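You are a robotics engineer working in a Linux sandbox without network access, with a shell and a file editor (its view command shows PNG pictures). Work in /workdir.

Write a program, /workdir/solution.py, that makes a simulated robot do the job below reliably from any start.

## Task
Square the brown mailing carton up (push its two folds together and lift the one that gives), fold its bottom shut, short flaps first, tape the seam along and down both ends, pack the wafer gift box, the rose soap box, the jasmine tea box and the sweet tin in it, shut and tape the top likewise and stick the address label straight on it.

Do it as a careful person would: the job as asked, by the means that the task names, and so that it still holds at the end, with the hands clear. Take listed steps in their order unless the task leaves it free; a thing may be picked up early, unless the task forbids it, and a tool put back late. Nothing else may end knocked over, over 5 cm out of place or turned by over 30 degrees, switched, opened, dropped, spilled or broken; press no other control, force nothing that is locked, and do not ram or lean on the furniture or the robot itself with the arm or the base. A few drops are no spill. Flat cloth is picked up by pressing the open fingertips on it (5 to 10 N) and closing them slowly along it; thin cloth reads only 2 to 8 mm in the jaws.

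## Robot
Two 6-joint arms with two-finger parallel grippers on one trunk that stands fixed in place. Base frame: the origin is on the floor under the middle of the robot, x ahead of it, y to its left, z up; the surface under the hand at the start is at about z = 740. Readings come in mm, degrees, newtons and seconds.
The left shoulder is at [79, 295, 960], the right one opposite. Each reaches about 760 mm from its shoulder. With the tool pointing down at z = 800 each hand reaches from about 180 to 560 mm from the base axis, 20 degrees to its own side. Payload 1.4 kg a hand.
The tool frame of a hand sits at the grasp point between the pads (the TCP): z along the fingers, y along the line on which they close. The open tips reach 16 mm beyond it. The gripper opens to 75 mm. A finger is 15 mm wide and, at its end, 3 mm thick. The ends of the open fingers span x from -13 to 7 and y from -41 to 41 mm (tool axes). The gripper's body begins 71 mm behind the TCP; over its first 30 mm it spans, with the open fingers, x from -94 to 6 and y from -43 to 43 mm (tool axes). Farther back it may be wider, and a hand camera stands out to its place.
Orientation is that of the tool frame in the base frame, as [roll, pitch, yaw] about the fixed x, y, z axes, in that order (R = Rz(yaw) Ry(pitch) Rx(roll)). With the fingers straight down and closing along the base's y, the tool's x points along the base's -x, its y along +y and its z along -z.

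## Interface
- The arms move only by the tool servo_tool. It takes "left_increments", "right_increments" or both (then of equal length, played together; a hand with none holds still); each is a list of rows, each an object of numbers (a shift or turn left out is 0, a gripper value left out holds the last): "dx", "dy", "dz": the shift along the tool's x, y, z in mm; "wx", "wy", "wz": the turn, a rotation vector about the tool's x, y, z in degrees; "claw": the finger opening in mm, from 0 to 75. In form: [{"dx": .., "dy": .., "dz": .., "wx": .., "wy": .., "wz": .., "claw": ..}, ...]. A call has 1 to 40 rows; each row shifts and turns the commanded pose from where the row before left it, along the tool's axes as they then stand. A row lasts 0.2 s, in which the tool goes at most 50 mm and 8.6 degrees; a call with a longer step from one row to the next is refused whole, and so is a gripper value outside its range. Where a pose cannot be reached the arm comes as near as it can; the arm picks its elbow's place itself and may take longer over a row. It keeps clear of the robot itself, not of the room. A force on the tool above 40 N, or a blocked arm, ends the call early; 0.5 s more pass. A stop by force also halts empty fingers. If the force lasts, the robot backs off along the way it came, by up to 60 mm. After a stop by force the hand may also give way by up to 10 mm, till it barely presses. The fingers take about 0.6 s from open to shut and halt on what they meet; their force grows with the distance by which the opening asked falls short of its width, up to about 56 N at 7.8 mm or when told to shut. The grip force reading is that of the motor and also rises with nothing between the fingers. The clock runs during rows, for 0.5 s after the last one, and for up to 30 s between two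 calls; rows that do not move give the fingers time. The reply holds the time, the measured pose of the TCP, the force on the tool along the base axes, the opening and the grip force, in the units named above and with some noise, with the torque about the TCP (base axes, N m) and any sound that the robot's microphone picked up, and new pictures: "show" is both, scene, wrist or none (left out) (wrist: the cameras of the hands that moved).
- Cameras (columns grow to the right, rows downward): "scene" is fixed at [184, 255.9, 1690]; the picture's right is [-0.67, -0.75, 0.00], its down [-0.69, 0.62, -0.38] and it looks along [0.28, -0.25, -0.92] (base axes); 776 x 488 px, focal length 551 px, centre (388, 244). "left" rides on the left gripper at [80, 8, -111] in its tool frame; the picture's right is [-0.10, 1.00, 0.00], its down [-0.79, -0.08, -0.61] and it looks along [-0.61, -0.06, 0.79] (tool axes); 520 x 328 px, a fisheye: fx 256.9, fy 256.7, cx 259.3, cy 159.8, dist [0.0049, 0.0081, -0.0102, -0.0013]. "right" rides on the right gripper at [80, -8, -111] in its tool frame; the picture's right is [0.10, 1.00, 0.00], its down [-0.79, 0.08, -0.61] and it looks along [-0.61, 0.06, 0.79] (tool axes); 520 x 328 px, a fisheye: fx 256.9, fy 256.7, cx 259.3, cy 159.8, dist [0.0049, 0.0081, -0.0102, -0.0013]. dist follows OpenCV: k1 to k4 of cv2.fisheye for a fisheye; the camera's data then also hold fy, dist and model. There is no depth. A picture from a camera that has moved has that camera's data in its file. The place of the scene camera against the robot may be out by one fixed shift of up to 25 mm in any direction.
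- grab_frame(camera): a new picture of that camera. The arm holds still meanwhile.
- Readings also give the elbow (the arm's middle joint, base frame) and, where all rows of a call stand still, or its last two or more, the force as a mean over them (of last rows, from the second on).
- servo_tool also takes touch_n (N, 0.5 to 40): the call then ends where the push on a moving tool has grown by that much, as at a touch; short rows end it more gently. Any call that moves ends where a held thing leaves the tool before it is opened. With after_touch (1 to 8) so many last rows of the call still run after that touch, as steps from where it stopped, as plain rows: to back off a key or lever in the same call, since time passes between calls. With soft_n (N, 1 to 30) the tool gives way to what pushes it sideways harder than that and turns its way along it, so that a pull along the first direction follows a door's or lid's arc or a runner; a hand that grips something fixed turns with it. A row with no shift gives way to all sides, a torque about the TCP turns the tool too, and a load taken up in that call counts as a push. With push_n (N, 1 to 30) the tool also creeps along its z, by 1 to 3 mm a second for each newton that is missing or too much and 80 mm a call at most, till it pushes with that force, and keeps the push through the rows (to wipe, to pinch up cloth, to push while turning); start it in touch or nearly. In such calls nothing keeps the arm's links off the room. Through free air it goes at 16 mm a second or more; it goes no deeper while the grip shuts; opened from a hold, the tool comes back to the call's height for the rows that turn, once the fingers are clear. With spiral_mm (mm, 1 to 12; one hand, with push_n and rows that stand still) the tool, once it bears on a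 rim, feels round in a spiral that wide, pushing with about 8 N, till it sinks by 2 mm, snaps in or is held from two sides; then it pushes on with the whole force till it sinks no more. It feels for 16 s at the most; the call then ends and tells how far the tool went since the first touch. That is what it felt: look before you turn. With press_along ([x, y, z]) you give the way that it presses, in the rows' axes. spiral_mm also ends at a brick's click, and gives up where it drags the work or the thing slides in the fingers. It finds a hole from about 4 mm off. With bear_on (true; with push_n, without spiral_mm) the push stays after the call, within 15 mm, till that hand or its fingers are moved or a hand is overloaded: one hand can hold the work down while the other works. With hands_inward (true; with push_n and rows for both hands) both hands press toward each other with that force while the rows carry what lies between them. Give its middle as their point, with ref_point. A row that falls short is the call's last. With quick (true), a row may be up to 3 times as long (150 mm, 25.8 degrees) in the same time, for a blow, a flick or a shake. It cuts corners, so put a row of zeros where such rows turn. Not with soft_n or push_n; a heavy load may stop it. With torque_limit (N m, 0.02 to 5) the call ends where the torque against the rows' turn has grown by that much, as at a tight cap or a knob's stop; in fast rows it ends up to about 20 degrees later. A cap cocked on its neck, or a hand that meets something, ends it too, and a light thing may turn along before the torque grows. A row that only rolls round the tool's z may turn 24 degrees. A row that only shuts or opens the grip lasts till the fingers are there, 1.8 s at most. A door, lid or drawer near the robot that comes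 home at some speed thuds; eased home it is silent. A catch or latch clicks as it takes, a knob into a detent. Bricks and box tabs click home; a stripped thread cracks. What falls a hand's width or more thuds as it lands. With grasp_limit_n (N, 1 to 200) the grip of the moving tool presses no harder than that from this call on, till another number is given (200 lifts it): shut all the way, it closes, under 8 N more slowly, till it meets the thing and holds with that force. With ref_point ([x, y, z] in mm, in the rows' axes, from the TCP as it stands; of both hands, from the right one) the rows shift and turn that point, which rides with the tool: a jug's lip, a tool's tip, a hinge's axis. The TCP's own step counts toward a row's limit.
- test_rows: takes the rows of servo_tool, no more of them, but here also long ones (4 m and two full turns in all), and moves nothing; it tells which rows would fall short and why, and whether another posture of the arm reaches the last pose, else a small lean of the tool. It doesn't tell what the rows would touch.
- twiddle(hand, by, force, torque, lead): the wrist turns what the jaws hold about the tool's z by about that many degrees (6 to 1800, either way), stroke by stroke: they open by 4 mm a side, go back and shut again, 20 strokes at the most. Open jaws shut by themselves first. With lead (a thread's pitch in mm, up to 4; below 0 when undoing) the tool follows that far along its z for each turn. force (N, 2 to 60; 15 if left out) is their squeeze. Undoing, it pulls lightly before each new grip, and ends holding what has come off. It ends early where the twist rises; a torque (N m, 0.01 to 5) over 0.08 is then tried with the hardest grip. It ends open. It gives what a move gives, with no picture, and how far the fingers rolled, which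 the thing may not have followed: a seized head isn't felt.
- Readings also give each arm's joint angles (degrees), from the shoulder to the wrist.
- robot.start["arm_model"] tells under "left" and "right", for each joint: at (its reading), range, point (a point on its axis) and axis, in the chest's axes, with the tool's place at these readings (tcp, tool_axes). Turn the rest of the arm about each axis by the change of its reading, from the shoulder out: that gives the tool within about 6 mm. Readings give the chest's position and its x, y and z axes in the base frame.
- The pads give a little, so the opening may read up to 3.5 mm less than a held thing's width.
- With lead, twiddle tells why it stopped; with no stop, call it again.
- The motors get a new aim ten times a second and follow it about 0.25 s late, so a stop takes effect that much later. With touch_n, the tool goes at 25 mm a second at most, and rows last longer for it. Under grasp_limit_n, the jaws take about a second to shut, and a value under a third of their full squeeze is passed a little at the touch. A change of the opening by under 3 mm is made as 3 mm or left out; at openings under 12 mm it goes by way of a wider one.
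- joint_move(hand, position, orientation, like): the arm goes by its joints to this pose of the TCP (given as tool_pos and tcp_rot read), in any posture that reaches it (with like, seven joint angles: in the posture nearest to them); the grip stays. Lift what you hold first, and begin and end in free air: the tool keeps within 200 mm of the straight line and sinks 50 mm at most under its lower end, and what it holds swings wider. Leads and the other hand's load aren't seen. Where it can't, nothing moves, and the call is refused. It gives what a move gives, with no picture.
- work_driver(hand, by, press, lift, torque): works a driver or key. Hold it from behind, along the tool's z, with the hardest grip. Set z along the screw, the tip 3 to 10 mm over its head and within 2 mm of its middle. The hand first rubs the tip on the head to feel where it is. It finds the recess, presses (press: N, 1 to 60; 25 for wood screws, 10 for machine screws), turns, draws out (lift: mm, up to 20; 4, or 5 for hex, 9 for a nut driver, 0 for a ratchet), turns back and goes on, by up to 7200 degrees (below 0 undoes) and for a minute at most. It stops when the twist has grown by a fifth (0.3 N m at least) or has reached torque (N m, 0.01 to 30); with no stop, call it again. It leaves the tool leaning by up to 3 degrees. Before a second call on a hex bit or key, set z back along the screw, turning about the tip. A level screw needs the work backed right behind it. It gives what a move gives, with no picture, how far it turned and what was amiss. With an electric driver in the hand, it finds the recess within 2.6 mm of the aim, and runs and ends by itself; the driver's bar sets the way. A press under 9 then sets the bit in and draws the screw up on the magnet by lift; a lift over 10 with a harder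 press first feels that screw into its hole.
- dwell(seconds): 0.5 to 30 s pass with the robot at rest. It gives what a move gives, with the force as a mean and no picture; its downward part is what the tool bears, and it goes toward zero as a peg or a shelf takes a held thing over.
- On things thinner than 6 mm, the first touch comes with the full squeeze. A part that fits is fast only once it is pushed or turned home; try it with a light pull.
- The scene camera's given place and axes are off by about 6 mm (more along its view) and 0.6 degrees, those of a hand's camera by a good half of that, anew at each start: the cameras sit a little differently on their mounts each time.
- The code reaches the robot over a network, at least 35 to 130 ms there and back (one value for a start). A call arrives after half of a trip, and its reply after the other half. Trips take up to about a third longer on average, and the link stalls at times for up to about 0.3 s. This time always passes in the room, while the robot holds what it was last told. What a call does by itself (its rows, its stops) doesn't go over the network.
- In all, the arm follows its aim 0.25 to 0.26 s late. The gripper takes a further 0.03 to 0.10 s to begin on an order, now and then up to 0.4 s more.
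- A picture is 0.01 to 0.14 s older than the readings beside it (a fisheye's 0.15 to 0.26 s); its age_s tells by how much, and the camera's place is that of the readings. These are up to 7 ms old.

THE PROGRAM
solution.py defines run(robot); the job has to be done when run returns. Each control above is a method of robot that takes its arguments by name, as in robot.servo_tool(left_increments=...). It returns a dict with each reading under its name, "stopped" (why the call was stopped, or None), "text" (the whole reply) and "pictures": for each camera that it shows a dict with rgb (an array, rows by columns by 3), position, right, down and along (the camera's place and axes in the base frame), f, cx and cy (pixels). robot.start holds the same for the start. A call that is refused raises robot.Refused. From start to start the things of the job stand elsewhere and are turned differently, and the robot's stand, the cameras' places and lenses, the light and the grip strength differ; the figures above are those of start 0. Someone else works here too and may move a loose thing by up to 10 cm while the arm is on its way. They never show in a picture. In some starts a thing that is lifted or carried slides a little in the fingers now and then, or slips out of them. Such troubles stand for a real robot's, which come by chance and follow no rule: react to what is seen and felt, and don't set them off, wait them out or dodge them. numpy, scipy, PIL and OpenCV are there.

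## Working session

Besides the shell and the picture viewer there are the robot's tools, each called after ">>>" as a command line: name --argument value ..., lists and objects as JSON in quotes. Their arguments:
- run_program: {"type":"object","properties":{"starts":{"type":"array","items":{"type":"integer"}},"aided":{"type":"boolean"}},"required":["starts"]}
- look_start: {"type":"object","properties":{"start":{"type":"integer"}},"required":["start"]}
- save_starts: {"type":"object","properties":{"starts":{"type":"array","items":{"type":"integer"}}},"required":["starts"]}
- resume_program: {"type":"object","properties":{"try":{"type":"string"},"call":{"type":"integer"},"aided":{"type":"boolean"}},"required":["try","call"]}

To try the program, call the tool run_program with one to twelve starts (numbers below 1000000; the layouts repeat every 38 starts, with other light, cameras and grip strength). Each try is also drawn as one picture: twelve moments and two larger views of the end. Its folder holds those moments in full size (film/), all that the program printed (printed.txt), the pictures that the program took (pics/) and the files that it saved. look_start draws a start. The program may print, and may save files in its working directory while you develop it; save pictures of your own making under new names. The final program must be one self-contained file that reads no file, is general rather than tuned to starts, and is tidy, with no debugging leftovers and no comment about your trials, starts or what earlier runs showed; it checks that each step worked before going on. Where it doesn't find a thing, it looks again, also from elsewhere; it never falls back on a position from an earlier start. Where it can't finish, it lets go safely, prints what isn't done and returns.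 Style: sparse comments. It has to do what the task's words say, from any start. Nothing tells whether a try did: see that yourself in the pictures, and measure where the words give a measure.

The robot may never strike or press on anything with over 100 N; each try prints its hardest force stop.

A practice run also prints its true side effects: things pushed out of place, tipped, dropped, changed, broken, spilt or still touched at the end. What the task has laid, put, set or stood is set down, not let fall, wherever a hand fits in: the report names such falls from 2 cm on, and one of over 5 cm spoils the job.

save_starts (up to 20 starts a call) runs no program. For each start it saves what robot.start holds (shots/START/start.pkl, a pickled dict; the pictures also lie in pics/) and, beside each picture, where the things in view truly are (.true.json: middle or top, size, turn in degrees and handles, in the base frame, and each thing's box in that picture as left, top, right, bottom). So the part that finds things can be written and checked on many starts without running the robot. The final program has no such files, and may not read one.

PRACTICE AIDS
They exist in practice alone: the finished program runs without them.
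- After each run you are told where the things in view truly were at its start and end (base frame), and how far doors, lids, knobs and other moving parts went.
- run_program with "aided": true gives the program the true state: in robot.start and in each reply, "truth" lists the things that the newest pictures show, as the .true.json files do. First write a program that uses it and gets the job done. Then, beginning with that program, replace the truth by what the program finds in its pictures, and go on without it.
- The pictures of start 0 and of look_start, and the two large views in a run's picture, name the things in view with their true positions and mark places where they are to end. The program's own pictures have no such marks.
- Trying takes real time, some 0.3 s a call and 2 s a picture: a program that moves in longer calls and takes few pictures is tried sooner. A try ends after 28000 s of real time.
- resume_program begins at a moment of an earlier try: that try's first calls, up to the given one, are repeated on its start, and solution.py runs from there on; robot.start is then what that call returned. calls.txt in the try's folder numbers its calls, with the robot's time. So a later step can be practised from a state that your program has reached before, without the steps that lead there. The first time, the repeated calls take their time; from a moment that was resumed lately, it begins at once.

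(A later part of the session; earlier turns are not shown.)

```bash
cd /workdir && cat src/bench.py src/job.py src/dbg.py
```

```text
# ---------------------------------------------------------------- finding, picking and placing

def stance(hand, x, y, z, yaw, lean, roll):
    return pose((x, y * SIDE[hand], z), down(yaw * SIDE[hand], lean, roll * SIDE[hand]))


AHEAD, INWARD, OUTWARD = (270, 150, 950, -10, 0, 0), (400, 310, 985, -75, 12, 15), (350, 130, 965, 35, 0, -25)
PARKED = (290, 420, 985, 0, 0, -20)
BESIDE = ((380, 420, 985, 5, 5, -22), (400, 470, 985, 20, 10, -25))
ELSEWHERE = (PARKED, (420, 400, 985, 30, 15, -25), (220, 520, 985, -20, 10, 10), (260, 380, 985, -60, 30, 0))


def near(A, B, distance, angle):
    return np.all(np.less(apart(A, B), (distance, angle)))


class Bench:
    """Knows where the things on the table are, and moves them about."""

    def __init__(self, robot):
        self.robot, self.room = robot, Room()
        self.arms = Arms(robot, self.room)
        self.eyes = Eyes(robot, self.arms)
        self.spot = None
        self.reserved, self.homes = [], {}

    def note(self, name, T, *shapes):
        """Remembers a thing's place, with its likeliest shape first."""
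        if shapes:
            self.eyes.shapes[name], self.eyes.doubts[name] = shapes[0], shapes
        self.eyes.places[name], self.room.solids[name] = T, self.eyes.shapes[name].blocks(T)
        if name == "carton":
            corners = self.eyes.shapes[name].corners
            self.room.solids[HOLLOW] = [block(T, corners.min(0) + 12, corners.max(0) - 12)]

    def forget(self, name):
        del self.eyes.places[name], self.room.solids[name]
        self.eyes.doubts[name] = LIES.get(name)

    def park(self, *hands, place=PARKED):
        for h in hands:
            if not near(self.arms.aim[h], stance(h, *place), 5, 5):
                self.arms.travel(h, stance(h, *place), claw=None if self.arms.load[h] else 75, rest=1)

    def survey(self):
        """Looks over the table from several postures, and learns from that where everything is."""
        readings = []
        for left, right in ((AHEAD, AHEAD), (INWARD, OUTWARD), (OUTWARD, INWARD), (PARKED, PARKED)):
            self.arms.move({LEFT: stance(LEFT, *left), RIGHT: stance(RIGHT, *right)}, claw=75, rest=2, show="wrist")
            readings.append(self.arms.reading)
        self.take_stock(readings)
        for name, T in list(self.eyes.places.items()):
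            self.note(name, T)
        for name in SHAPES.keys() - self.eyes.places.keys() - {"leaflet"}:
            self.look(name)
        return True

    def take_stock(self, readings):
        arms, eyes = self.arms, self.eyes
        eyes.learn_mounts(readings)

        def views():
            return [eyes.view("scene", readings[-1])] + [eyes.view(h, r) for r in readings for h in HANDS]

        if not any(eyes.locate("flat carton", [view]) for view in views()):
            raise Trouble("the carton is not to be seen")
        eyes.learn_colours(views())
        eyes.learn_flaws(views(), (32, 24, 16, 10, 6))
        for name in SHAPES:
            eyes.locate(name, views(), eyes.places.get(name))
        eyes.learn_flaws(views(), (8, 5, 3, 2, 2))
        arms.aim = {h: arms.at(h) for h in HANDS}
        eyes.learn_table(views())

    def glance(self, name, cameras=("scene", *HANDS), guess=None):
        views = [self.eyes.view(camera) for camera in cameras]
        found = self.eyes.locate(name, views, self.eyes.places.get(name) if guess is None else guess)
        if found:
            self.note(name, found["T"])
        return found

    def look(self, name, cameras=("scene", *HANDS), guess=None):
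        """Where a thing is now. If it does not show from here, the free hands look from elsewhere."""
        found = self.glance(name, cameras, guess)
        for place in ELSEWHERE:
            if found:
                break
            for h in HANDS:
                if h in cameras and not self.arms.load[h] and (place is PARKED or self.arms.ease(h, stance(h, *place)) > 3):
                    self.park(h, place=place)
            found = self.glance(name, guess=guess) or self.eyes.locate(name, [self.eyes.view(c) for c in ("scene", *HANDS)])
        if not found:
            raise Trouble("the %s is not to be seen" % name)
        self.note(name, found["T"])
        return found["T"]

    def look_round(self):
        self.park(*HANDS)
        for name in (*LIES, "feeder"):
            if name in self.eyes.places or name == "gun":
                self.glance(name)

    def elbow_room(self, points, *skip):
        return self.room.gap(points + 30 * UP, 0, ("table", "robot", *skip))

    def footprint(self, name, T):
        corners = self.eyes.shapes[name].outline
        outline = np.vstack([np.linspace(a, b, int(norm(b - a) / 30) + 1, endpoint=False)
                             for a, b in zip(corners, np.roll(corners, 1, 0))] + [corners.mean(0)])
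        return apply(T, np.c_[outline, np.zeros(len(outline))])

    def out_of_way(self, name, T):
        """How far a thing here is from the space that the carton needs."""
        points = self.footprint(name, T)
        return np.min([norm(points - self.spot[:3, 3]) - 135] + [block_gap(b, points) for b in self.reserved], (0, -1))

    def room_for(self, name, T):
        points = self.footprint(name, T)
        return np.min([self.eyes.on_table(points), self.elbow_room(points, name), self.out_of_way(name, T)], 0)

    def gape(self, name):
        return min(self.eyes.shapes[name].width + 34, 75)

    def grip_ease(self, name, hand, tools):
        return self.arms.ease(hand, np.stack([tools, raised(tools, 70)], -3), (name,), self.gape(name), other=False)

    def hover(self, name, hand, grip, opening=75):
        """Goes above a grip in a thing's frame, and tells whether the thing still lies as it did."""
        planned, shape = self.eyes.places[name], self.eyes.shapes[name]
        self.arms.travel(hand, raised(planned @ grip, 70), claw=opening, rest=1)
        return near(self.look(name, ("scene", hand)), planned, 20, 10) and self.eyes.shapes[name] is shape

    def pick(self, name, hand, grip):
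        if not self.hover(name, hand, grip):
            return False
        arms, T, shape = self.arms, self.eyes.places[name], self.eyes.shapes[name]
        if not near(arms.aim[hand], T @ grip, 75, 11):
            arms.travel(hand, raised(T @ grip, 70))
        arms.go(hand, raised(T @ grip, 42), claw=self.gape(name), speed=100)
        arms.settle(hand, T @ grip, 2.5)
        if near(arms.at(hand), T @ grip, 7, 6) and -5 < arms.grip(hand, 0, grasp_limit_n=shape.squeeze) - shape.width < 12:
            arms.load[hand] = dict(shape.load(grip), name=name, taken=T)
            self.homes.setdefault(name, T)
            self.forget(name)
        else:
            arms.grip(hand, 75)
        arms.go(hand, raised(T @ grip, 60), speed=100)
        return bool(arms.load[hand])

    def put(self, hand, T):
        arms, load = self.arms, self.arms.load[hand]
        name, goal = load["name"], T @ load["grip"]
        arms.travel(hand, raised(goal, 60))
        arms.settle(hand, raised(goal, 14), 4)
        arms.load[hand] = None
        arms.go(hand, raised(arms.aim[hand], -15), speed=50, rest=1)
        arms.grip(hand, self.gape(name))
        if T[2, 2] > 0.99:
            self.note(name, T, self.eyes.shapes[name])
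            return arms.go(hand, raised(goal, 70), speed=150)
        clear = goal @ pose(-45 * UP)
        arms.go(hand, [clear, raised(clear, 110)], speed=80)
        self.park(hand)

    def drag(self, name, hand, touch, goal):
        if self.hover(name, hand, touch, 24):
            T = self.eyes.places[name]
            way = (goal - T)[:3, 3]
            self.arms.go(hand, [raised(T @ touch, 8), pressing(hand, T @ touch, -4 * UP)], speed=80, rest=1)
            self.arms.go(hand, [pressing(hand, shifted(T @ touch, s * way), 1.5 * unit(way) - 4 * UP) for s in (0, 0.5, 1)], speed=60)
            self.arms.go(hand, [shifted(T @ touch, way + z * UP) for z in (0, 70)], speed=100)
            self.note(name, shifted(T, way))

    def grips(self, name):
        """Grips in the thing's frame that keep clear of it, with what speaks against each."""
        shape = self.eyes.shapes[name]
        hold, turn, lean = np.array(list(product(range(len(shape.holds)), shape.turns, (-15, 0, 12, 25, 38, 50)))).T
        grips = pose(R=rz(turn * (hold > 0))) @ tips(np.array(shape.holds)[hold], down(turn * (hold == 0), lean))
        balls = hand_balls(RIGHT, self.gape(name))
        clear = np.min([block_gap(b, apply(grips, balls[:, :3])) - balls[:, 3] for b in shape.blocks(pose())], (0, -1)) > -3
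        return zip(grips[clear], (0.3 * hold + np.abs(lean - 12) / 200)[clear])

    def drags(self, name, T, places, to_go):
        """Ways to draw a thing to a place near by, with the fingertips pressed on its top."""
        corners = self.eyes.shapes[name].corners
        top = corners[corners[:, 2] > corners[:, 2].max() - 1].mean(0)
        close = (norm((places - T)[:, :3, 3]) < 130) & (norm(rotvec(T[:3, :3].T @ places[:, :3, :3])) < 8)
        for hand, yaw, lean in product(HANDS if close.any() else (), range(0, 360, 15), (25, 40, 55)):
            touch = tips(top, down(yaw, lean))
            if self.arms.motors(hand, T @ touch)[1] > 0:
                ways = np.stack([pose(P[..., :3, 3], T[:3, :3]) for P in np.linspace(T, places[close], 3)], 1)
                room = self.elbow_room(self.footprint(name, ways[:, 1]), name) - 8
                ease = self.arms.ease(hand, np.hstack([ways, raised(ways, 70)]) @ touch, [name], 24, other=False)
                yield 2 + worry(np.minimum(ease, room)) + to_go[close], places[close], hand, touch, True

    def plan_shift(self, name, T, wanted):
        """The first of the cheapest series of regrips that ends at a wanted place, or that tips a fallen thing over."""
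        tipped = self.eyes.shapes[name].tipped
        places = placed(*np.mgrid[100:700:35, -700:560:35, 0:360:15].reshape(3, -1))
        crowded = worry(self.room_for(name, places) / 3 - (4 if tipped is None else 10), 5)
        places, crowded = places[crowded < np.inf], crowded[crowded < np.inf]
        if tipped is None:
            places, crowded = np.vstack([places, [self.homes.get(name, T)]]), np.r_[crowded, 3]
            to_go = crowded + wanted(places)
        else:
            places, crowded, to_go = np.vstack([places, places @ tipped]), np.r_[crowded, crowded], np.r_[crowded + np.inf, crowded]
        ways = [(h, grip, cost, worry(self.grip_ease(name, h, places @ grip))) for h in HANDS for grip, cost in self.grips(name)]
        for _, _, cost, strain in ways * 3:
            to_go = np.minimum(to_go, crowded + strain + 1 + cost + (strain + to_go).min())
        to_go += norm(places[:, :2, 3] - T[:2, 3]) / 1500 + norm(rotvec(T[:3, :3].T @ places[:, :3, :3])) / 1000
        moves = [(cost + worry(self.grip_ease(name, h, T @ grip)) + strain + to_go, places, h, grip, False) for h, grip, cost, strain in ways]
        moves += self.drags(name, T, places, to_go)
        totals, places, hand, grip, drag = min(moves, key=lambda move: move[0].min())
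        print('   shift', name, hand, 'drag' * drag, 'cost %.1f' % totals.min(), np.int_(T[:2, 3]), int(heading(T)), '->', np.int_(places[totals.argmin()][:2, 3]), int(heading(places[totals.argmin()])), 'z', grip[:3, 2])
        if totals.min() == np.inf:
            raise Trouble("no room or reach to move the " + name)
        return hand, grip, places[totals.argmin()], drag

    def bring(self, name, wanted):
        """Moves a thing till it lies on its proper face at a place that costs little, and counts the moves."""
        moves = 0
        for _ in range(9):
            T = self.look(name)
            if self.eyes.shapes[name].tipped is None and wanted(T[None])[0] < 0.7 + 0.6 * moves:
                return moves
            hand, grip, goal, dragged = self.plan_shift(name, T, wanted)
            self.park(OTHER[hand])
            if dragged:
                self.drag(name, hand, grip, goal)
            elif self.pick(name, hand, grip):
                self.put(hand, goal)
                moves += 1
        raise Trouble("the %s cannot be brought to its place" % name)

    def let_go(self):
        """Backs off, puts down what is held, and parks the hands."""
        arms = self.arms
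        for h in (RIGHT, LEFT):
            with suppress(Trouble):
                opening = min(arms.opening(h) + 16, 75) if arms.shut[h] and not arms.load[h] else None
                arms.go(h, arms.at(h), claw=opening)
                if self.room.gap(*arms.balls(h), ("robot",)) < 60:
                    ways = [raised(arms.at(h) @ pose(-back * UP), up) for back, up in ((25, 40), (45, 10), (0, 45), (20, 0))]
                    arms.go(h, choose(ways, lambda T: arms.motors(h, T)[1], "back off", 1), speed=80)
        for h in (LEFT, RIGHT):
            with suppress(Trouble):
                if arms.load[h] and "taken" in arms.load[h]:
                    self.put(h, arms.load[h]["taken"])
                self.park(h)
        for h in HANDS:
            with suppress(Trouble):
                self.park(h)
            arms.jump(h, stance(h, *PARKED))


# ---------------------------------------------------------------- the job

class Job(Labeller):
    """Each step looks first, and gives True once nothing is left for it to do."""

    def make_room(self):
        def cost(T):
            later = self.gun_cost(T) if name == "gun" else self.good_cost(name, T)
            return worry(self.out_of_way(name, T), 0) + np.minimum(later, 0.6)

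        self.find_spot()
        self.find_flat_spot()
        for name in LIES:
            if name not in self.eyes.places or self.out_of_way(name, self.eyes.places[name]) < -2:
                self.bring(name, cost)
        self.slide_flat()
        return True

    def change_sides(self):
        return self.turn(heading(self.packing_spot()) + 180)

    def clear_off(self):
        self.park(*HANDS)
        return True

    def steps(self):
        packing = [("packing the " + name, self.pack, name) for name in GOODS]
        return [("finding the things", self.survey), ("making room", self.make_room),
                ("squaring the carton up", self.square_up), ("standing it on end", self.stand_up, "bottom"),
                ("shutting and taping its bottom", self.seal, "bottom"),
                ("turning it over", self.tip_over), ("standing it on its bottom", self.stand_up, "top"),
                *packing[:2], ("turning it round", self.change_sides), *packing[2:],
                ("shutting and taping its top", self.seal, "top"), ("sticking the label on", self.label),
                ("putting the tape gun back", self.return_gun), ("taking the hands away", self.clear_off)]

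    def finish(self, what, step, *args):
        for _ in range(10):
            try:
                if step(*args):
                    return True
            except (Trouble, self.robot.Refused) as trouble:
                print("While %s: %s." % (what, trouble))
                self.let_go()
        return False


def run(robot):
    job = Job(robot)
    steps = job.steps()
    while steps and job.finish(*steps[0]):
        del steps[0]
    if steps:
        job.let_go()
        print("Not done: %s." % ", ".join(step[0] for step in steps))

import pickle,builtins,base64,traceback,time,copy
_out=open('out.txt','w')
def print(*a): builtins.print(*a,file=_out,flush=True)
np.set_printoptions(precision=1,suppress=True,linewidth=170)
STATE=None
TRUTH={}
def short(n): return n.replace('brown mailing carton','c')
class Proxy:
    def __init__(s,r):
        s.r=r; s.start=r.start; s.Refused=r.Refused; s.log=[]; s.job=None; s.quiet=False
    def snap(s):
        j=s.job
        if j is None: return None
        return copy.deepcopy({n:{k:v for k,v in o.__dict__.items() if k not in('robot','room','arms','eyes','reading','shapes','doubts','take_stock','glance','survey')} for n,o in parts(j).items()}|dict(lies={n:LIES[n].index(j.eyes.shapes[n]) for n in LIES},doubts=[n for n in LIES if len(j.eyes.doubts.get(n) or ())>1],shape=(j.eyes.shapes['carton'].made,j.eyes.shapes['carton'].angles) if 'carton' in j.eyes.shapes else None))
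    def note(s,r):
        s.log.append(dict(r))
        if r.get('pictures') and r.get('truth'):
            f={short(t['name']):t for t in r['truth']}; TRUTH.update(f)
            for t in f.values(): t['call']=len(s.log)-1
            print('    T',' '.join('%s=%d'%(''.join(w[0] for w in n.split()[1:]),t['now']) for n,t in sorted(f.items()) if 'now' in t),*['%s %s %s %s;'%(n[:8],np.int_(t.get('centre',t.get('top'))),t.get('yaw'),t.get('tilt','')) for n,t in f.items() if n in WATCH])
    def __getattr__(s,name):
        def call(**k):
            if s.log and s.log[-1] is not None: s.log[-1].setdefault('state',s.snap())
            r=getattr(s.r,name)(**k)
            if name=='servo_tool':
                st=[f.name for f in traceback.extract_stack() if f.name not in('call','send','move','go','run','main','<lambda>','attempt')][-2:]
                for h in HANDS:
                    if h+'_increments' in k:
                        print('#%d'%len(s.log),'/'.join(st),h[0],'t',r['t'],np.int_(np.round(r[h+'_tool_pos'])),'e',np.int_(np.round(vec(*r[h+'_tool_pos'])-s.job.arms.aim[h][:3,3])),'F',vec(*(r.get(h+'_mean force') or r[h+'_contact_force'])),'op',r[h+'_opening'])
            extra=[l[:220] for l in r['text'].split('\n') if l and not l.startswith(('left_','right_','chest','t:','left joints','right joints','stops so far')) and 'png' not in l]
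            if extra: print('  TEXT',extra)
            s.note(r); gun_report(s.job,r)
            return r
        return call
WATCH=['c inside']
def parts(j): return dict(job=j,**{n:getattr(j,n) for n in('arms','room','eyes') if hasattr(j,n)})
def mark(name):
    P.log[-1]['state']=P.snap(); print('=== %s at call %d%s'%(name,len(P.log)-1,'' if 't' in P.log[-1] else ' (no readings)'))
def pic(*cams):
    for c in cams: P.grab_frame(camera=c)
def run(robot):
    global P
    P=Proxy(robot)
    st=pickle.loads(base64.b64decode(STATE)) if STATE else None
    if st: P.log=[None]*st['n']; P.start=dict(st['reading'],**robot.start); TRUTH.update(st['truth'])
    P.note(P.start)
    j=P.job=Job(P)
    if st:
        for n,o in parts(j).items(): o.__dict__.update(st['state'].get(n,{}))
        j.eyes.shapes.update({n:LIES[n][i] for n,i in st['state'].get('lies',{}).items()}); j.eyes.doubts.update({n:LIES[n] for n in LIES if n in st['state'].get('doubts',()) or n not in j.eyes.places})
        if st['state'].get('shape'):
            (a,k),an=st['state']['shape']; j.eyes.shapes['carton']=carton_shape(*a,**k); j.eyes.shapes['carton'].angles=an
    try: main(j)
    except Exception: print(traceback.format_exc()[-1500:])
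    finally:
        mark('end'); pickle.dump(P.log,open('log.pkl','wb'))
VERB=[False]; LOUD=[]
_ease=Arms.ease
def ease(s,hand,poses,skip=(),opening=None,other=True):
    v=_ease(s,hand,poses,skip,opening,other)
    if VERB[0] and np.ndim(v)==0:
        q,sp=solve(hand,np.reshape(poses,(-1,4,4))); k=int(np.argmin(sp)); b=s.balls(hand,q,opening)
        G={n:np.min([block_gap(x,b[0])-b[1] for x in S],0) for n,S in s.room.solids.items() if n not in skip and S}
        n=min(G,key=lambda n:G[n].min())
        print('      ease %s %.0f: spare %.0f at %d %s; %s %.0f at %s; other %.0f'%(hand,v,sp[k],k,np.int_(q[k]),n,G[n].min(),np.int_(np.unravel_index(G[n].argmin(),G[n].shape)),balls_gap(b,s.balls(OTHER[hand])).min() if other else 999))
    return v
Arms.ease=ease
_choose=choose
def choose(options,rate,what,enough=6):
    t=time.time(); R=[]
    def r(o): R.append((rate(o),o)); return R[-1][0]
    VERB[0]=what in LOUD
    try: return _choose(options,r,what,enough)
    finally:
        sc,ch=max(R,key=lambda p:p[0],default=(-99,None))
        f=lambda c:'T(%d,%d,%d,%d)'%(*c[:3,3],heading(c)) if isinstance(c,np.ndarray) and c.shape==(4,4) else '('+' '.join(map(f,c))+')' if isinstance(c,(tuple,list)) else str(c)
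        print('   chose',what,'%.1f'%sc,f(ch)[:100],'(%d, %.1fs)'%(len(R),time.time()-t))
        if sc<0 and R: VERB[0]=True; rate(ch)
        VERB[0]=False
CS=[None]; _cs=carton_shape
def carton_shape(*a,**k): s=_cs(*a,**k); s.made=(a,k); return s
def steps(j,upto=99,limit=7):
    n=0
    for i,(w,f,*a) in enumerate(j.steps()[:upto]):
        k=0
        while getattr(j,'done',0)<=i:
            try:
                if f(*a): j.done=i+1
            except (Trouble,P.Refused) as t:
                mark('TROUBLE in %s: %s [%s]'%(f.__name__,t,'/'.join(x.name for x in traceback.extract_tb(t.__traceback__)[2:] if x.name not in('go','move','send')))); n+=1
                if n>=limit: return
                j.let_go()
            k+=1; mark('%d %s %s %s'%(i,f.__name__,a,'done' if getattr(j,'done',0)>i else 'round'))
            if k>8: return print('TROUBLE: too many rounds')
def gun_report(j,r):
    ld=j.arms.load[RIGHT]
    if not ld or ld['name']!='gun' or 'carton' not in j.eyes.places: return
    S=j.eyes.places['carton']; G=j.arms.at(RIGHT,r if 'left_tool_pos' in r else None)@inv(ld['grip'])
    def d(G):
        L=inv(S)@G; h=-L[:3,0]
        return '%s a %.0f side %.0f twist %.0f'%(apply(L,ROLLER),atan(h[2],h[1]),np.degrees(np.arcsin(h[0])),np.degrees(np.arcsin(L[0,1])))
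    t=[t for t in r.get('truth') or [] if t['name']=='red tape gun' and r.get('pictures')]
    s=''
    if t:
        t=t[0]
        def res(w):
            R=turned(w)@G[:3,:3]
            return [*(R@vec(-93,-17.3,0)+t['centre']-t['handles'][0]),1.5*np.hypot(R[0,0],R[1,0])*wrap(heading(R)-t['yaw']),1.5*(np.degrees(np.arccos(np.clip(R[2,2],-1,1)))-t.get('tilt',0)),*(0.15*w)]
        s='| true '+d(pose(t['centre'],turned(least_squares(res,np.zeros(3)+.1).x)@G[:3,:3])@pose((0,0,-29)))
    if G[2,3]>TABLE+70 and (s or 'left_tool_pos' in r): print('      gun',d(G),s)
```

```bash
cd /workdir && cat src/carton.py
```

```text
# ---------------------------------------------------------------- making up the carton

WORK_YAW = 20
LOOSE = (8, 10, 10, 10, 10)
FOLDS = ((0, 0, 0, 0), (0, 85, 0, 85), (0, 85, 0, 0), (0, 0, 0, 85), (35, 88, 0, 88), (0, 88, 45, 88), (45, 88, 45, 88))
FLAT_MIDDLE = vec(0, -HALF_W, 0)


def shut_carton(end):
    return carton_shape(end, (90,) * 4, (2, 6, 1, 6, 1))


class Folder(Bench):
    """Erects the carton, folds its flaps and turns it."""

    flat_spot = None

    def find_spot(self):
        """A place within good reach of both hands where the carton can be turned round."""
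        circle = rz(np.arange(0, 360, 15))[:, :, 0]

        def rate(p):
            room = min(self.elbow_room(p[None], "flat carton", *LIES) - 135, self.eyes.on_table(p + 90 * circle))
            crowd = sum(self.room.gap(p[None], 135, self.room.solids.keys() - {name}) < 0 for name in GOODS)
            return min(room, 20) + 3 * min(room, 0) - 3 * crowd - 0.12 * norm((p - (410, -50, TABLE)) * (1, 0.6, 1))

        self.spot = placed(*max(vec(*product(range(330, 500, 10), range(-260, 80, 10), [TABLE])), key=rate)[:2], WORK_YAW)

    def find_flat_spot(self):
        """A place for the flat carton where both hands get at its folds. The way there is kept free."""
        F = self.eyes.places["flat carton"]
        things = {name: self.footprint(name, T) for name, T in self.eyes.places.items() if name != "flat carton"}

        def needed(G):
            return [block(G, (-30, -325, -50), (95, 185, 50))] + [
                block(blend(F, G, s), (-127, -255, -50), (127, 105, 50)) for s in (0.5, 1)]

        def cost(G):
            blocks = needed(G)
            gaps = {name: min(block_gap(b, points).min() for b in blocks) for name, points in things.items()}
            overhang = -self.eyes.on_table(apply(G, [(-75, 125, 0), (-75, -275, 0)]))
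            overlap = max(0, overhang, 5 - gaps["feeder"], 5 - gaps.get("leaflet", 5))
            return (norm((apply(G, FLAT_MIDDLE) - (405, -70, TABLE)) * (1, 0.6, 1)) + 3 * abs(heading(G))
                    + 30 * sum(gaps[name] < 0 for name in GOODS) + 20 * overlap)

        grid = product(range(315, 481, 15), range(-310, 31, 20), (0, -8, 8, -16))
        self.flat_spot = min((placed(*p) @ pose(-FLAT_MIDDLE) for p in grid), key=cost)
        if cost(F) < cost(self.flat_spot) + 45:
            self.flat_spot = F
        self.reserved = needed(self.flat_spot)

    def slide_flat(self):
        """Drags the flat carton to its place under the fingertips."""
        arms = self.arms

        def paths(option):
            x, y, lean = option
            ways = {}
            for h in HANDS:
                T = blend(F, self.flat_spot, np.linspace(0, 1, 6)) @ tips(FLAT_MIDDLE + (x, y + 95 * SIDE[h], 10), down(0, lean, -20 * SIDE[h]))
                way = (T[-1] - T[0])[:3, 3]
                way /= max(norm(way), 10)
                ways[h] = np.array([raised(T[0], 45), raised(T[0], 6), pressing(h, T[0], -5 * UP),
                                    *(pressing(h, shifted(P, 7 * way), 2.5 * way - 5 * UP) for P in T),
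                                    pressing(h, T[-1], -4 * UP), raised(T[-1], 45)])
            return ways

        for _ in range(4):
            self.park(*HANDS)
            F = self.look("flat carton")
            if near(F @ pose(FLAT_MIDDLE), self.flat_spot @ pose(FLAT_MIDDLE), 12, 4):
                return
            ways = paths(choose(product((0, 40, 80, -40), (0, 60, -60), (8, 25)),
                                lambda o: arms.ease_both(paths(o), ("table", "flat carton"), 0), "slide the carton"))
            for h in HANDS:
                arms.travel(h, ways[h][0], claw=0)
            for part in (np.s_[1:3], np.s_[3:-2], np.s_[-2:]):
                arms.move({h: ways[h][part] for h in HANDS}, speed=60, rest=1)
            self.note("flat carton", self.flat_spot)
        self.park(*HANDS)
        self.look("flat carton")

    def packing_spot(self):
        """The work spot, with the carton's long side facing the right shoulder."""
        x, y = self.spot[:2, 3]
        return placed(x, y, atan(y + 300, x - 60) - 3)

    def carton(self, *shapes):
        """Looks at the carton with the hands out of the way."""
        self.note("carton", self.eyes.places["carton"], *shapes)
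        self.park(*HANDS)
        return self.look("carton")

    def flaps(self, end):
        """How far the far, left, near and right flaps are folded in."""
        shape = self.eyes.shapes["carton"]
        self.carton(shape, shut_carton(end), *(carton_shape(end, a, LOOSE, shape.angles[0]) for a in FOLDS))
        return self.eyes.shapes["carton"].angles[1:]

    def square_up(self):
        """The carton only gives if the fingertips push level with its creases, so the jaws are opened to suit."""
        arms = self.arms
        fold = {LEFT: HALF_L, RIGHT: -HALF_L - 2 * HALF_W}
        crease = {LEFT: 3.5, RIGHT: 8.0}
        level = dict.fromkeys(HANDS, 0.0)
        slide = 70

        def opening(h, style):
            return max(crease[h] / sin(style[1]) - 6, 0)

        def finger(h, style, inward, z=0, angle=0):
            (x, roll, lean), r, late = style, opening(h, style) / 2 + 3, max(angle - 30, 0) / 60
            inward, roll = inward + SIDE[h] * slide * late, roll + (38 - roll) * late
            if h == RIGHT:
                inward, z = inward + 2 * HALF_W * (1 - cos(angle)), z + 2 * HALF_W * sin(angle) - angle / 6
            elif late:
                z += 4
            at = (x, fold[h] - SIDE[h] * (inward - r * cos(roll)), level[h] + z + r * sin(roll))
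            return F @ tips(at, down(0, lean * late, -SIDE[h] * roll))

        def pushing(h, inward, angle, force):
            T = finger(h, style[h], inward, 0, angle)
            return pressing(h, T, -SIDE[h] * force * F[:3, 1] - 2 * UP * (angle <= 30 * (h == LEFT)))

        def rate(h, style):
            poses = [finger(h, style, -14), finger(h, style, 5), finger(h, style, 0, 0, 90)]
            room = arms.ease(h, poses, ("table", "flat carton"), opening(h, style), other=False)
            return min(room, 8) - 0.1 * abs(style[1] - 22) - 0.05 * abs(style[2])

        def styles(x):
            return {h: max(product([x], (16, 22, 30), (0, 15, -15)), key=lambda s: rate(h, s)) for h in HANDS}

        def span():
            return (arms.at(LEFT) - arms.at(RIGHT))[:3, 3] @ F[:3, 1]

        if "carton" in self.eyes.places:
            return True
        for _ in range(4):
            F = planned = self.eyes.places["flat carton"]
            style = choose(map(styles, (0, 15, -15, 30, -30)), lambda s: min(rate(h, s[h]) for h in HANDS), "get at the folds", 4)
            for h in HANDS:
                arms.travel(h, finger(h, style[h], -14, 60), claw=opening(h, style[h]), rest=1)
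            F = self.look("flat carton")
            if near(F, planned, 15, 5) and all(near(arms.aim[h], finger(h, style[h], -14, 60), 40, 10) for h in HANDS):
                break
        arms.move({h: [finger(h, style[h], -14, z) for z in (50, 12)] for h in HANDS})
        arms.move({h: pressing(h, finger(h, style[h], -14, -2), -3 * UP) for h in HANDS}, speed=40, rest=1)
        level = {h: (arms.at(h) - finger(h, style[h], 0))[2, 3] for h in HANDS}
        arms.move({h: [pushing(h, 0, 0, 0), pushing(h, 10, 0, 2)] for h in HANDS}, speed=40, rest=1)
        flat = span()
        arms.move({h: [pushing(h, 5, a, n) for a, n in ((10, 5), (22, 9), (30, 13))] for h in HANDS}, speed=70, rest=1)
        print('level', level, 'gave', flat - span())
        if flat - span() < 21:
            arms.move({h: [pushing(h, 0, 0, 0), finger(h, style[h], -14, 60)] for h in HANDS}, speed=70)
            raise Trouble("the carton did not give")
        arms.move({h: [pushing(h, 3, a, n) for a, n in ((45, 8), (60, 5), (75, 4), (90, 3))] for h in HANDS}, speed=70)
        self.forget("flat carton")
        self.reserved = []
        self.note("carton", F @ pose((0, -slide, 0)), carton_shape("lying"))
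        self.break_creases(style[RIGHT][0], style[RIGHT][2], level[RIGHT])

    def break_creases(self, x, lean, level):
        """Presses the opened carton over the other way, so that it springs back to square."""
        arms, F = self.arms, self.eyes.places["carton"]

        def corner(angle, force, above=0):
            roll = np.interp(angle, (90, 135), (35, 14))
            y = -HALF_L - 2 * HALF_W * cos(angle) + 38 - 24 * cos(roll)
            z = level + 2 * BOARD + 2 * HALF_W * sin(angle) - 22 * sin(roll) + above
            return pressing(RIGHT, F @ tips((x, y, z), down(0, lean, roll)), force * (0.25 * sin(angle) ** 4 * F[:3, 1] - UP))

        arms.go(RIGHT, corner(88, 0, 8), claw=44, speed=60, rest=1)
        arms.go(RIGHT, [corner(90, 5), corner(94, 11)], speed=60)
        arms.go(LEFT, shifted(arms.at(LEFT), F[:3, :3] @ vec(0, 45, 50)), speed=80)
        self.note("carton", F, carton_shape("lying", shear=10))
        self.park(LEFT)
        arms.go(RIGHT, [corner(a, n) for a, n in ((108, 11), (122, 10), (135, 9))], speed=70, rest=20)
        arms.go(RIGHT, [corner(a, n) for a, n in ((128, 5), (115, 4), (100, 2), (90, 0))] + [corner(85, 0, 45)], speed=90)
        self.note("carton", F, carton_shape("lying", leeway=(15, 1, 1, 1, 1)))

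    def stand_up(self, end):
        """Takes the lying carton by its upper near flap, and stands it on its far end at the work spot."""
        arms, F = self.arms, self.carton()
        lying, standing = self.eyes.shapes["carton"], carton_shape(end, leeway=(15, 3, 3, 3, 3))
        if lying.end == end:
            return True
        heel = vec(RIM[end] - WALL / 2, 0, 0)
        spot = self.spot if end == "bottom" else self.packing_spot()
        upright = spot @ pose((-OUT_W, 0, 0), ry(90)) @ pose(-heel)
        shear = lying.angles[0]

        def pinch(body, bend, slant, y, out=0):
            z = vec(cos(slant), sin(slant), 0)
            hinge = body @ pose((-WALL / 2, y + 2 * HALF_W * sin(shear), 2 * HALF_W * cos(shear) + 1.5 * BOARD), ry(bend))
            return hinge @ pose((-58 - out, 0, 0), axes(z, np.sign(slant) * np.cross(z, UP)))

        def path(steep, slant, y):
            first, last = pinch(F, steep, slant, y), pinch(upright, 0, slant, y)
            poses = []
            for s, lift in zip((0, 0.15, 0.3, 0.5, 0.7, 0.85, 1), (15, 15, 20, 30, 35, 35, 35)):
                bend = max(steep - 90 * s, 3)
                yaw = s * wrap(heading(spot) - heading(F))
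                T = pinch(F @ pose(UP * lift, rz(yaw)) @ about(heel, ry(90 * s)), bend, slant, y)
                T[:2, 3] = blend(first, last, s)[:2, 3]
                poses.append(T)
            return poses + [last]

        def entry(steep, slant, y):
            T = pose(pinch(F, 0, slant, y)[:3, 3], pinch(F, steep, slant, y)[:3, :3])
            return [shifted(T, F[:3, :3] @ vec(x, 0, z)) for x, z in ((-40, 70), (-40, 16), (-3, 12))]

        def leave(steep, slant, y):
            return pose(pinch(upright, -2, slant, y, 42)[:3, 3], pinch(upright, -30, slant, y)[:3, :3])

        def rate(option):
            y, steep, slant, hand = option
            way = steep, -SIDE[hand] * slant, y
            return arms.ease(hand, entry(*way) + path(*way) + [leave(*way)], ("carton",), 60, other=False)

        y, steep, slant, hand = choose(product((0, -20, 20), (25, 35, 45), (45, 32, 58), (RIGHT, LEFT)), rate, "stand the carton up", 4)
        way = steep, -SIDE[hand] * slant, y
        arms.travel(hand, entry(*way)[0], claw=60)
        arms.go(hand, entry(*way)[1:], speed=70)
        if not 0.8 < arms.grip(hand, 0) < 9:
            arms.go(hand, entry(*way)[::-1], claw=60, speed=70)
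            raise Trouble("the flap is not in the fingers")
        self.note("carton", F, lying, standing)
        arms.go(hand, path(*way)[:-1], speed=120, turn=25)
        arms.go(hand, path(*way)[-1], speed=40, rest=1)
        arms.grip(hand, 55)
        arms.go(hand, leave(*way), speed=120)
        self.note("carton", spot, standing, lying)

    def fold_short(self, end):
        """Both hands pinch the short flaps to square the carton, then push them far enough in that they stay level."""
        arms, S = self.arms, self.eyes.places["carton"]
        hinge, deepest = RIM[end] - BOARD, 148 if end == "bottom" else 140
        shear = self.eyes.shapes["carton"].angles[0]

        def finger(h, lean, angle, opening, frame=self.spot, shear=0):
            roll, r = np.interp(angle, (0, 45), (0, 20)), 50
            out = BOARD / 2 + np.interp(opening, (0, 8), (0, BOARD / 2))
            at = (-28, SIDE[h] * (HALF_L - r * sin(angle) + out * cos(angle)) - 28 * sin(shear), hinge + r * cos(angle) + out * sin(angle))
            return frame @ tips(at, down(shear, lean, -SIDE[h] * roll)) @ pose((0, -SIDE[h] * opening / 2, 0))

        def folding(h, angle, force):
            return pressing(h, finger(h, lean, angle, 30), force * (self.spot[:3, :3] @ vec(0, -SIDE[h] * cos(angle), -sin(angle))))

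        def above(h, lean):
            return raised(finger(h, lean + 20 * (end == "bottom"), 0, 0, S, shear), 44)

        def rate(lean):
            return arms.ease_both({h: np.array([above(h, lean)] + [finger(h, lean, a, 30) for a in (0, 30, 60, 90, deepest)])
                                   for h in HANDS}, ("carton",), 30)

        lean = choose((10, 15, 20, 25, 30, 0), rate, "fold the short flaps")
        for h in (RIGHT, LEFT):
            arms.travel(h, above(h, lean), claw=70)
        arms.move({h: finger(h, lean, 0, 0, S, shear) for h in HANDS}, speed=100)
        arms.move(dict(arms.aim), claw=0)
        arms.move({h: finger(h, lean, 0, 0) for h in HANDS}, speed=70, rest=1)
        self.note("carton", self.spot, carton_shape(end, (0, 85, 0, 85), LOOSE))
        arms.move({h: finger(h, lean, 0, 20) for h in HANDS}, claw=30, rest=2)
        stages = (8, 4), (18, 8), (35, 9), (60, 8), (90, 7), (115, 7), (135, 7), (deepest, 7)
        arms.move({h: [folding(h, *stage) for stage in stages] for h in HANDS}, speed=50, rest=40)
        arms.move({h: [finger(h, lean, 100, 30), raised(finger(h, lean + 20, 60, 30), 80)] for h in HANDS}, speed=120)

    def fold_long(self, end):
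        """The long flaps jam on short ones that stand proud, so the right hand keeps those down till the left one
        has turned the far flap well over them. The left hand then steadies the carton, and ends holding both flaps."""
        arms, S = self.arms, self.eyes.places["carton"]
        far, close = (min(a, 58) * (a > 10) for a in self.eyes.shapes["carton"].angles[1::2])
        along = {LEFT: 85, RIGHT: 35}

        def finger(h, angle, roll, opening, r=54, inward=0, downward=0, lean=50):
            x, z = HALF_W - r * sin(angle) + BOARD * cos(angle), RIM[end] + r * cos(angle) + BOARD * sin(angle)
            T = S @ pose((SIDE[h] * x, along[h], z), ry(-roll)) @ tips((-SIDE[h] * opening / 2, 0, 6), down(-90 * SIDE[h], lean))
            return pressing(h, T, S[:3, :3] @ vec(-SIDE[h] * inward, -SIDE[h] * 0.3 * inward, -downward))

        def folding(h, angle, roll, opening, r, force=9):
            return finger(h, angle, roll, opening, r, force * cos(angle), force * sin(angle))

        def twisting(lean, angle, inward=0, downward=4.5):
            T = finger(LEFT, angle, angle, BOARD, 52, inward, 0, lean)
            return pressing(LEFT, T, -downward * UP, apply(inv(T) @ S, (0, 60, RIM[end])))

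        def astride(h, opening, force):
            T = shifted(finger(h, 90, 0, opening, HALF_W - opening / 2), -15 * S[:3, 1])
            return [raised(T, 16), pressing(h, T, -force * UP)]

        def pushing(lean, far, aim, force, lag=0, opening=30):
            r, way = np.interp(aim, (30, 50, 90), (54, 50, 42)), aim - 0.6 * lag
            return {LEFT: twisting(lean, far, force * cos(way), 1.5),
                    RIGHT: finger(RIGHT, aim, 15, opening, r, force * cos(way), force * sin(way))}

        def push_flat(angle):
            """A flap that stalls is caught on a short flap or on the left finger; the far flap goes down or up to free it."""
            force, lag, stalls = 8.5 - angle / 12, 0, 0
            while angle < 68:
                aim, last = min(angle + 25, 90), angle
                arms.move(pushing(lean, 60 if stalls % 2 and angle < 42 else 46, aim, force, lag), speed=70, turn=25)
                angle = max(atan(tip(RIGHT, 17)[0] - shift() + HALF_W, tip(RIGHT, 17)[2]) + 6, 0)
                print('   near flap', int(angle), round(force), stalls, int(shift()))
                force, lag = min(force + 0.1 * (aim - angle), 13), np.clip(aim - angle, 0, 25)
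                stalls += angle < last + 8
                if stalls > 4:
                    raise Trouble("the long flaps jam")
            for far, opening in ((50, 30), (60, 14)):
                arms.move(pushing(lean, far, 90, 10, 0, opening), claw={RIGHT: opening}, speed=70, turn=25)

        def holding(roll):
            return S @ tips([(-32, 0, RIM[end] + 100), (-46, 0, RIM[end] - 14)], down(0, vec(25, 14), roll))

        def rate(option):
            lean, roll = option
            stages = [{LEFT: np.array([twisting(lean, a, 0, 0) for a in (0, 45)]), RIGHT: holding(roll)}]
            return min(arms.ease_both(poses, ("carton",), 30) for poses in stages + [pushing(lean, 55, a, 8) for a in (25, 60, 90)])

        def tip(h, y=0):
            return apply(inv(S) @ arms.at(h), (-2, y, 16)) - RIM[end] * UP

        def shift():
            return tip(LEFT)[0] + 57 * arms.at(LEFT)[2, 1] - HALF_W

        lean, roll = choose(product((66, 62, 57, 52), (0, 5)), rate, "fold the long flaps", 2)
        pinch, hold = twisting(lean, far, 0, 0), holding(roll)
        arms.travel(LEFT, pinch @ pose(-50 * UP), claw=50 - far / 4)
        arms.go(LEFT, pinch, speed=80)
        if not 0.8 < arms.grip(LEFT, 0) < 9:
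            raise Trouble("the flap is not in the fingers")
        if max(far, close) < 35:
            arms.go(LEFT, twisting(lean, 0, 0, 0), speed=60, turn=25)
            arms.travel(RIGHT, hold[0], claw=75)
            arms.go(RIGHT, hold[1], speed=120)
            arms.go(LEFT, [twisting(lean, a) for a in (5, 20, 33, 45)], speed=60, turn=25)
            arms.go(RIGHT, hold[0], speed=150)
        else:
            arms.go(LEFT, twisting(lean, 45, 0, 1), speed=60, turn=25)
        arms.travel(RIGHT, raised(finger(RIGHT, 0, 15, BOARD), 45), claw=50)
        arms.go(RIGHT, finger(RIGHT, 0, 15, BOARD), speed=100)
        arms.go(RIGHT, [finger(RIGHT, a, 15, 30) for a in (0, close)], claw=30, speed=30)
        push_flat(close)
        offset = shift() - tip(RIGHT)[0]
        pic('scene')
        arms.go(LEFT, [folding(LEFT, 62, 50, 32, 54, 7), folding(LEFT, 71, 20, 32, 53, 10)], claw=32, speed=80)
        arms.go(LEFT, [folding(LEFT, 78, 0, 42, 53, 12), folding(LEFT, 88, 0, 42, 53, 13)], claw=42, speed=60, rest=10)
        pic('scene')
        print('   shifted', tip(RIGHT)[0] + offset)
        S, level = S @ pose((np.clip(tip(RIGHT)[0] + offset, -20, 10), 0, 0)), tip(RIGHT, 9)[2]
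        arms.go(RIGHT, raised(finger(RIGHT, 90, 15, 14, 42), 14), speed=100)
        arms.go(RIGHT, astride(RIGHT, 26, 12), claw=26, speed=80, rest=5)
        proud = tip(RIGHT)[2] - level
        print('   proud', proud)
        pic('scene')
        arms.go(LEFT, [raised(finger(LEFT, 90, 0, 42), 8), *astride(LEFT, 36, 14)], claw=36, speed=80, rest=3)
        away = astride(RIGHT, 26, 0)[0]
        arms.go(RIGHT, [away, shifted(away, S[:3, :3] @ vec(0, -70, 50))], speed=100)
        pic('scene')
        self.note("carton", S, shut_carton(end))
        if abs(tip(LEFT)[2] - 7) > 13 or proud > 7:
            raise Trouble("the long flaps are not down")

    def squeeze(self, middles, leans, half, force, roll, wide=0, hover=70):
        """Both hands' paths for pressing on opposite walls while the middle between them moves."""
        paths = {}
        for h in HANDS:
            def finger(k, out=0):
                return middles[k] @ tips((0, SIDE[h] * (half + 3 + out), 0), down(0, leans[h][k], -SIDE[h] * roll))

            pressed = [pressing(h, finger(k), -SIDE[h] * force * T[:3, 1]) for k, T in enumerate(middles)]
            paths[h] = np.array([raised(finger(0, 20 + wide), hover), finger(0, 20 + wide), finger(0, 3), *pressed,
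                                 finger(-1, 20), raised(finger(-1, 30), 25)])
        return paths

    def carry(self, paths):
        for h in HANDS:
            self.arms.travel(h, paths[h][0], claw=0)
        self.arms.move({h: p[1] for h, p in paths.items()}, speed=120)
        self.arms.move({h: p[2:-2] for h, p in paths.items()}, speed=70, turn=30, rest=1)
        self.arms.move({h: p[-2:] for h, p in paths.items()}, speed=120)

    def turn(self, yaw):
        """Turns the carton at the work spot till it heads that way. A squeeze sets it square to the fingers."""
        for _ in range(8):
            S, shape = self.carton(), self.eyes.shapes["carton"]
            height = min(RIM[shape.end] - 30, 135)
            roll, hover = (22, 70) if shape.angles[1] > 70 else (35, 115)
            wanted = wrap(yaw - heading(S) - 30) + 30
            if abs(wanted) < 12 and near(S, self.spot, 35, 360):
                self.note("carton", S @ pose(R=rz(180 * (cos(yaw) < 0))))
                return True

            def stroke(option):
                _, line, first, last, half = option
                lines = np.linspace(first, last, 8)
                middles = pose(np.linspace(S[:3, 3], self.spot[:3, 3], 8) + height * UP, rz(lines))
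                leans = {h: 8 - 0.45 * SIDE[h] * lines for h in HANDS}
                return self.squeeze(middles, leans, half, 7, roll, (half + 25) / cos(first - line) - half - 25, hover)

            options = []
            for quarter, limit in product(range(4), (46, 40, 34, 28)):
                line = wrap(heading(S) + 90 * quarter)
                first, last = np.clip((line, line + wanted), -limit, limit)
                miss = abs(line + wanted - last)
                if abs(first - line) < (36 if quarter % 2 else 28) and miss < max(abs(wanted) - 10, 8):
                    options.append((miss, line, first, last, OUT_W if quarter % 2 else OUT_L))
            option = choose(sorted(options, key=lambda o: o[0] + 0.1 * abs(o[1])),
                            lambda o: self.arms.ease_both(stroke(o), ("carton",), 0), "turn the carton", 3)
            self.carry(stroke(option))
            self.note("carton", pose(self.spot[:3, 3], rz(option[3] - option[1]) @ S[:3, :3]))
        raise Trouble("the carton will not turn")

    def tip_over(self):
        """Lifts the carton by the near top corners of its ends, so that it swings, and lays it on its far side."""
        self.carton()
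        if self.eyes.shapes["carton"].end != "bottom":
            return True
        self.turn(WORK_YAW)
        S = self.eyes.places["carton"]
        outcomes = carton_shape("tipped"), carton_shape("top"), shut_carton("bottom")
        pivot, edge = vec(-56, 0, 146), vec(OUT_W, 0, 0)
        tilts, lifts = vec(0, 8, 20, 35, 50, 62, 75, 90), (0, 3, 6, 10, 10, 2, 0, 0)

        def swing(option):
            leans, yaw, back = option
            goal = pose(self.spot[:3, 3], rz(yaw)) @ pose((-back, 0, 0))
            middles = [blend(S, goal, min(tilt / 50, 1)) @ pose(apply(about(edge, ry(tilt)), pivot) + lift * UP)
                       for tilt, lift in zip(tilts, lifts)]
            leans = dict.fromkeys(HANDS, np.interp(tilts, (0, 50, 90), leans))
            return self.squeeze(middles, leans, OUT_L, 9, 28), goal @ pose((OUT_W + HALF_TUBE, 0, 0))

        paths, lying = swing(choose(product(((30, -10, 0), (25, 0, 10), (20, 10, 20)), (15, 0, -15, -30), (170,)),
                                    lambda o: self.arms.ease_both(swing(o)[0], ("carton",), 0), "turn the carton over"))
        self.note("carton", S, *outcomes[::-1])
        self.carry(paths)
        self.note("carton", lying, *outcomes)
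```

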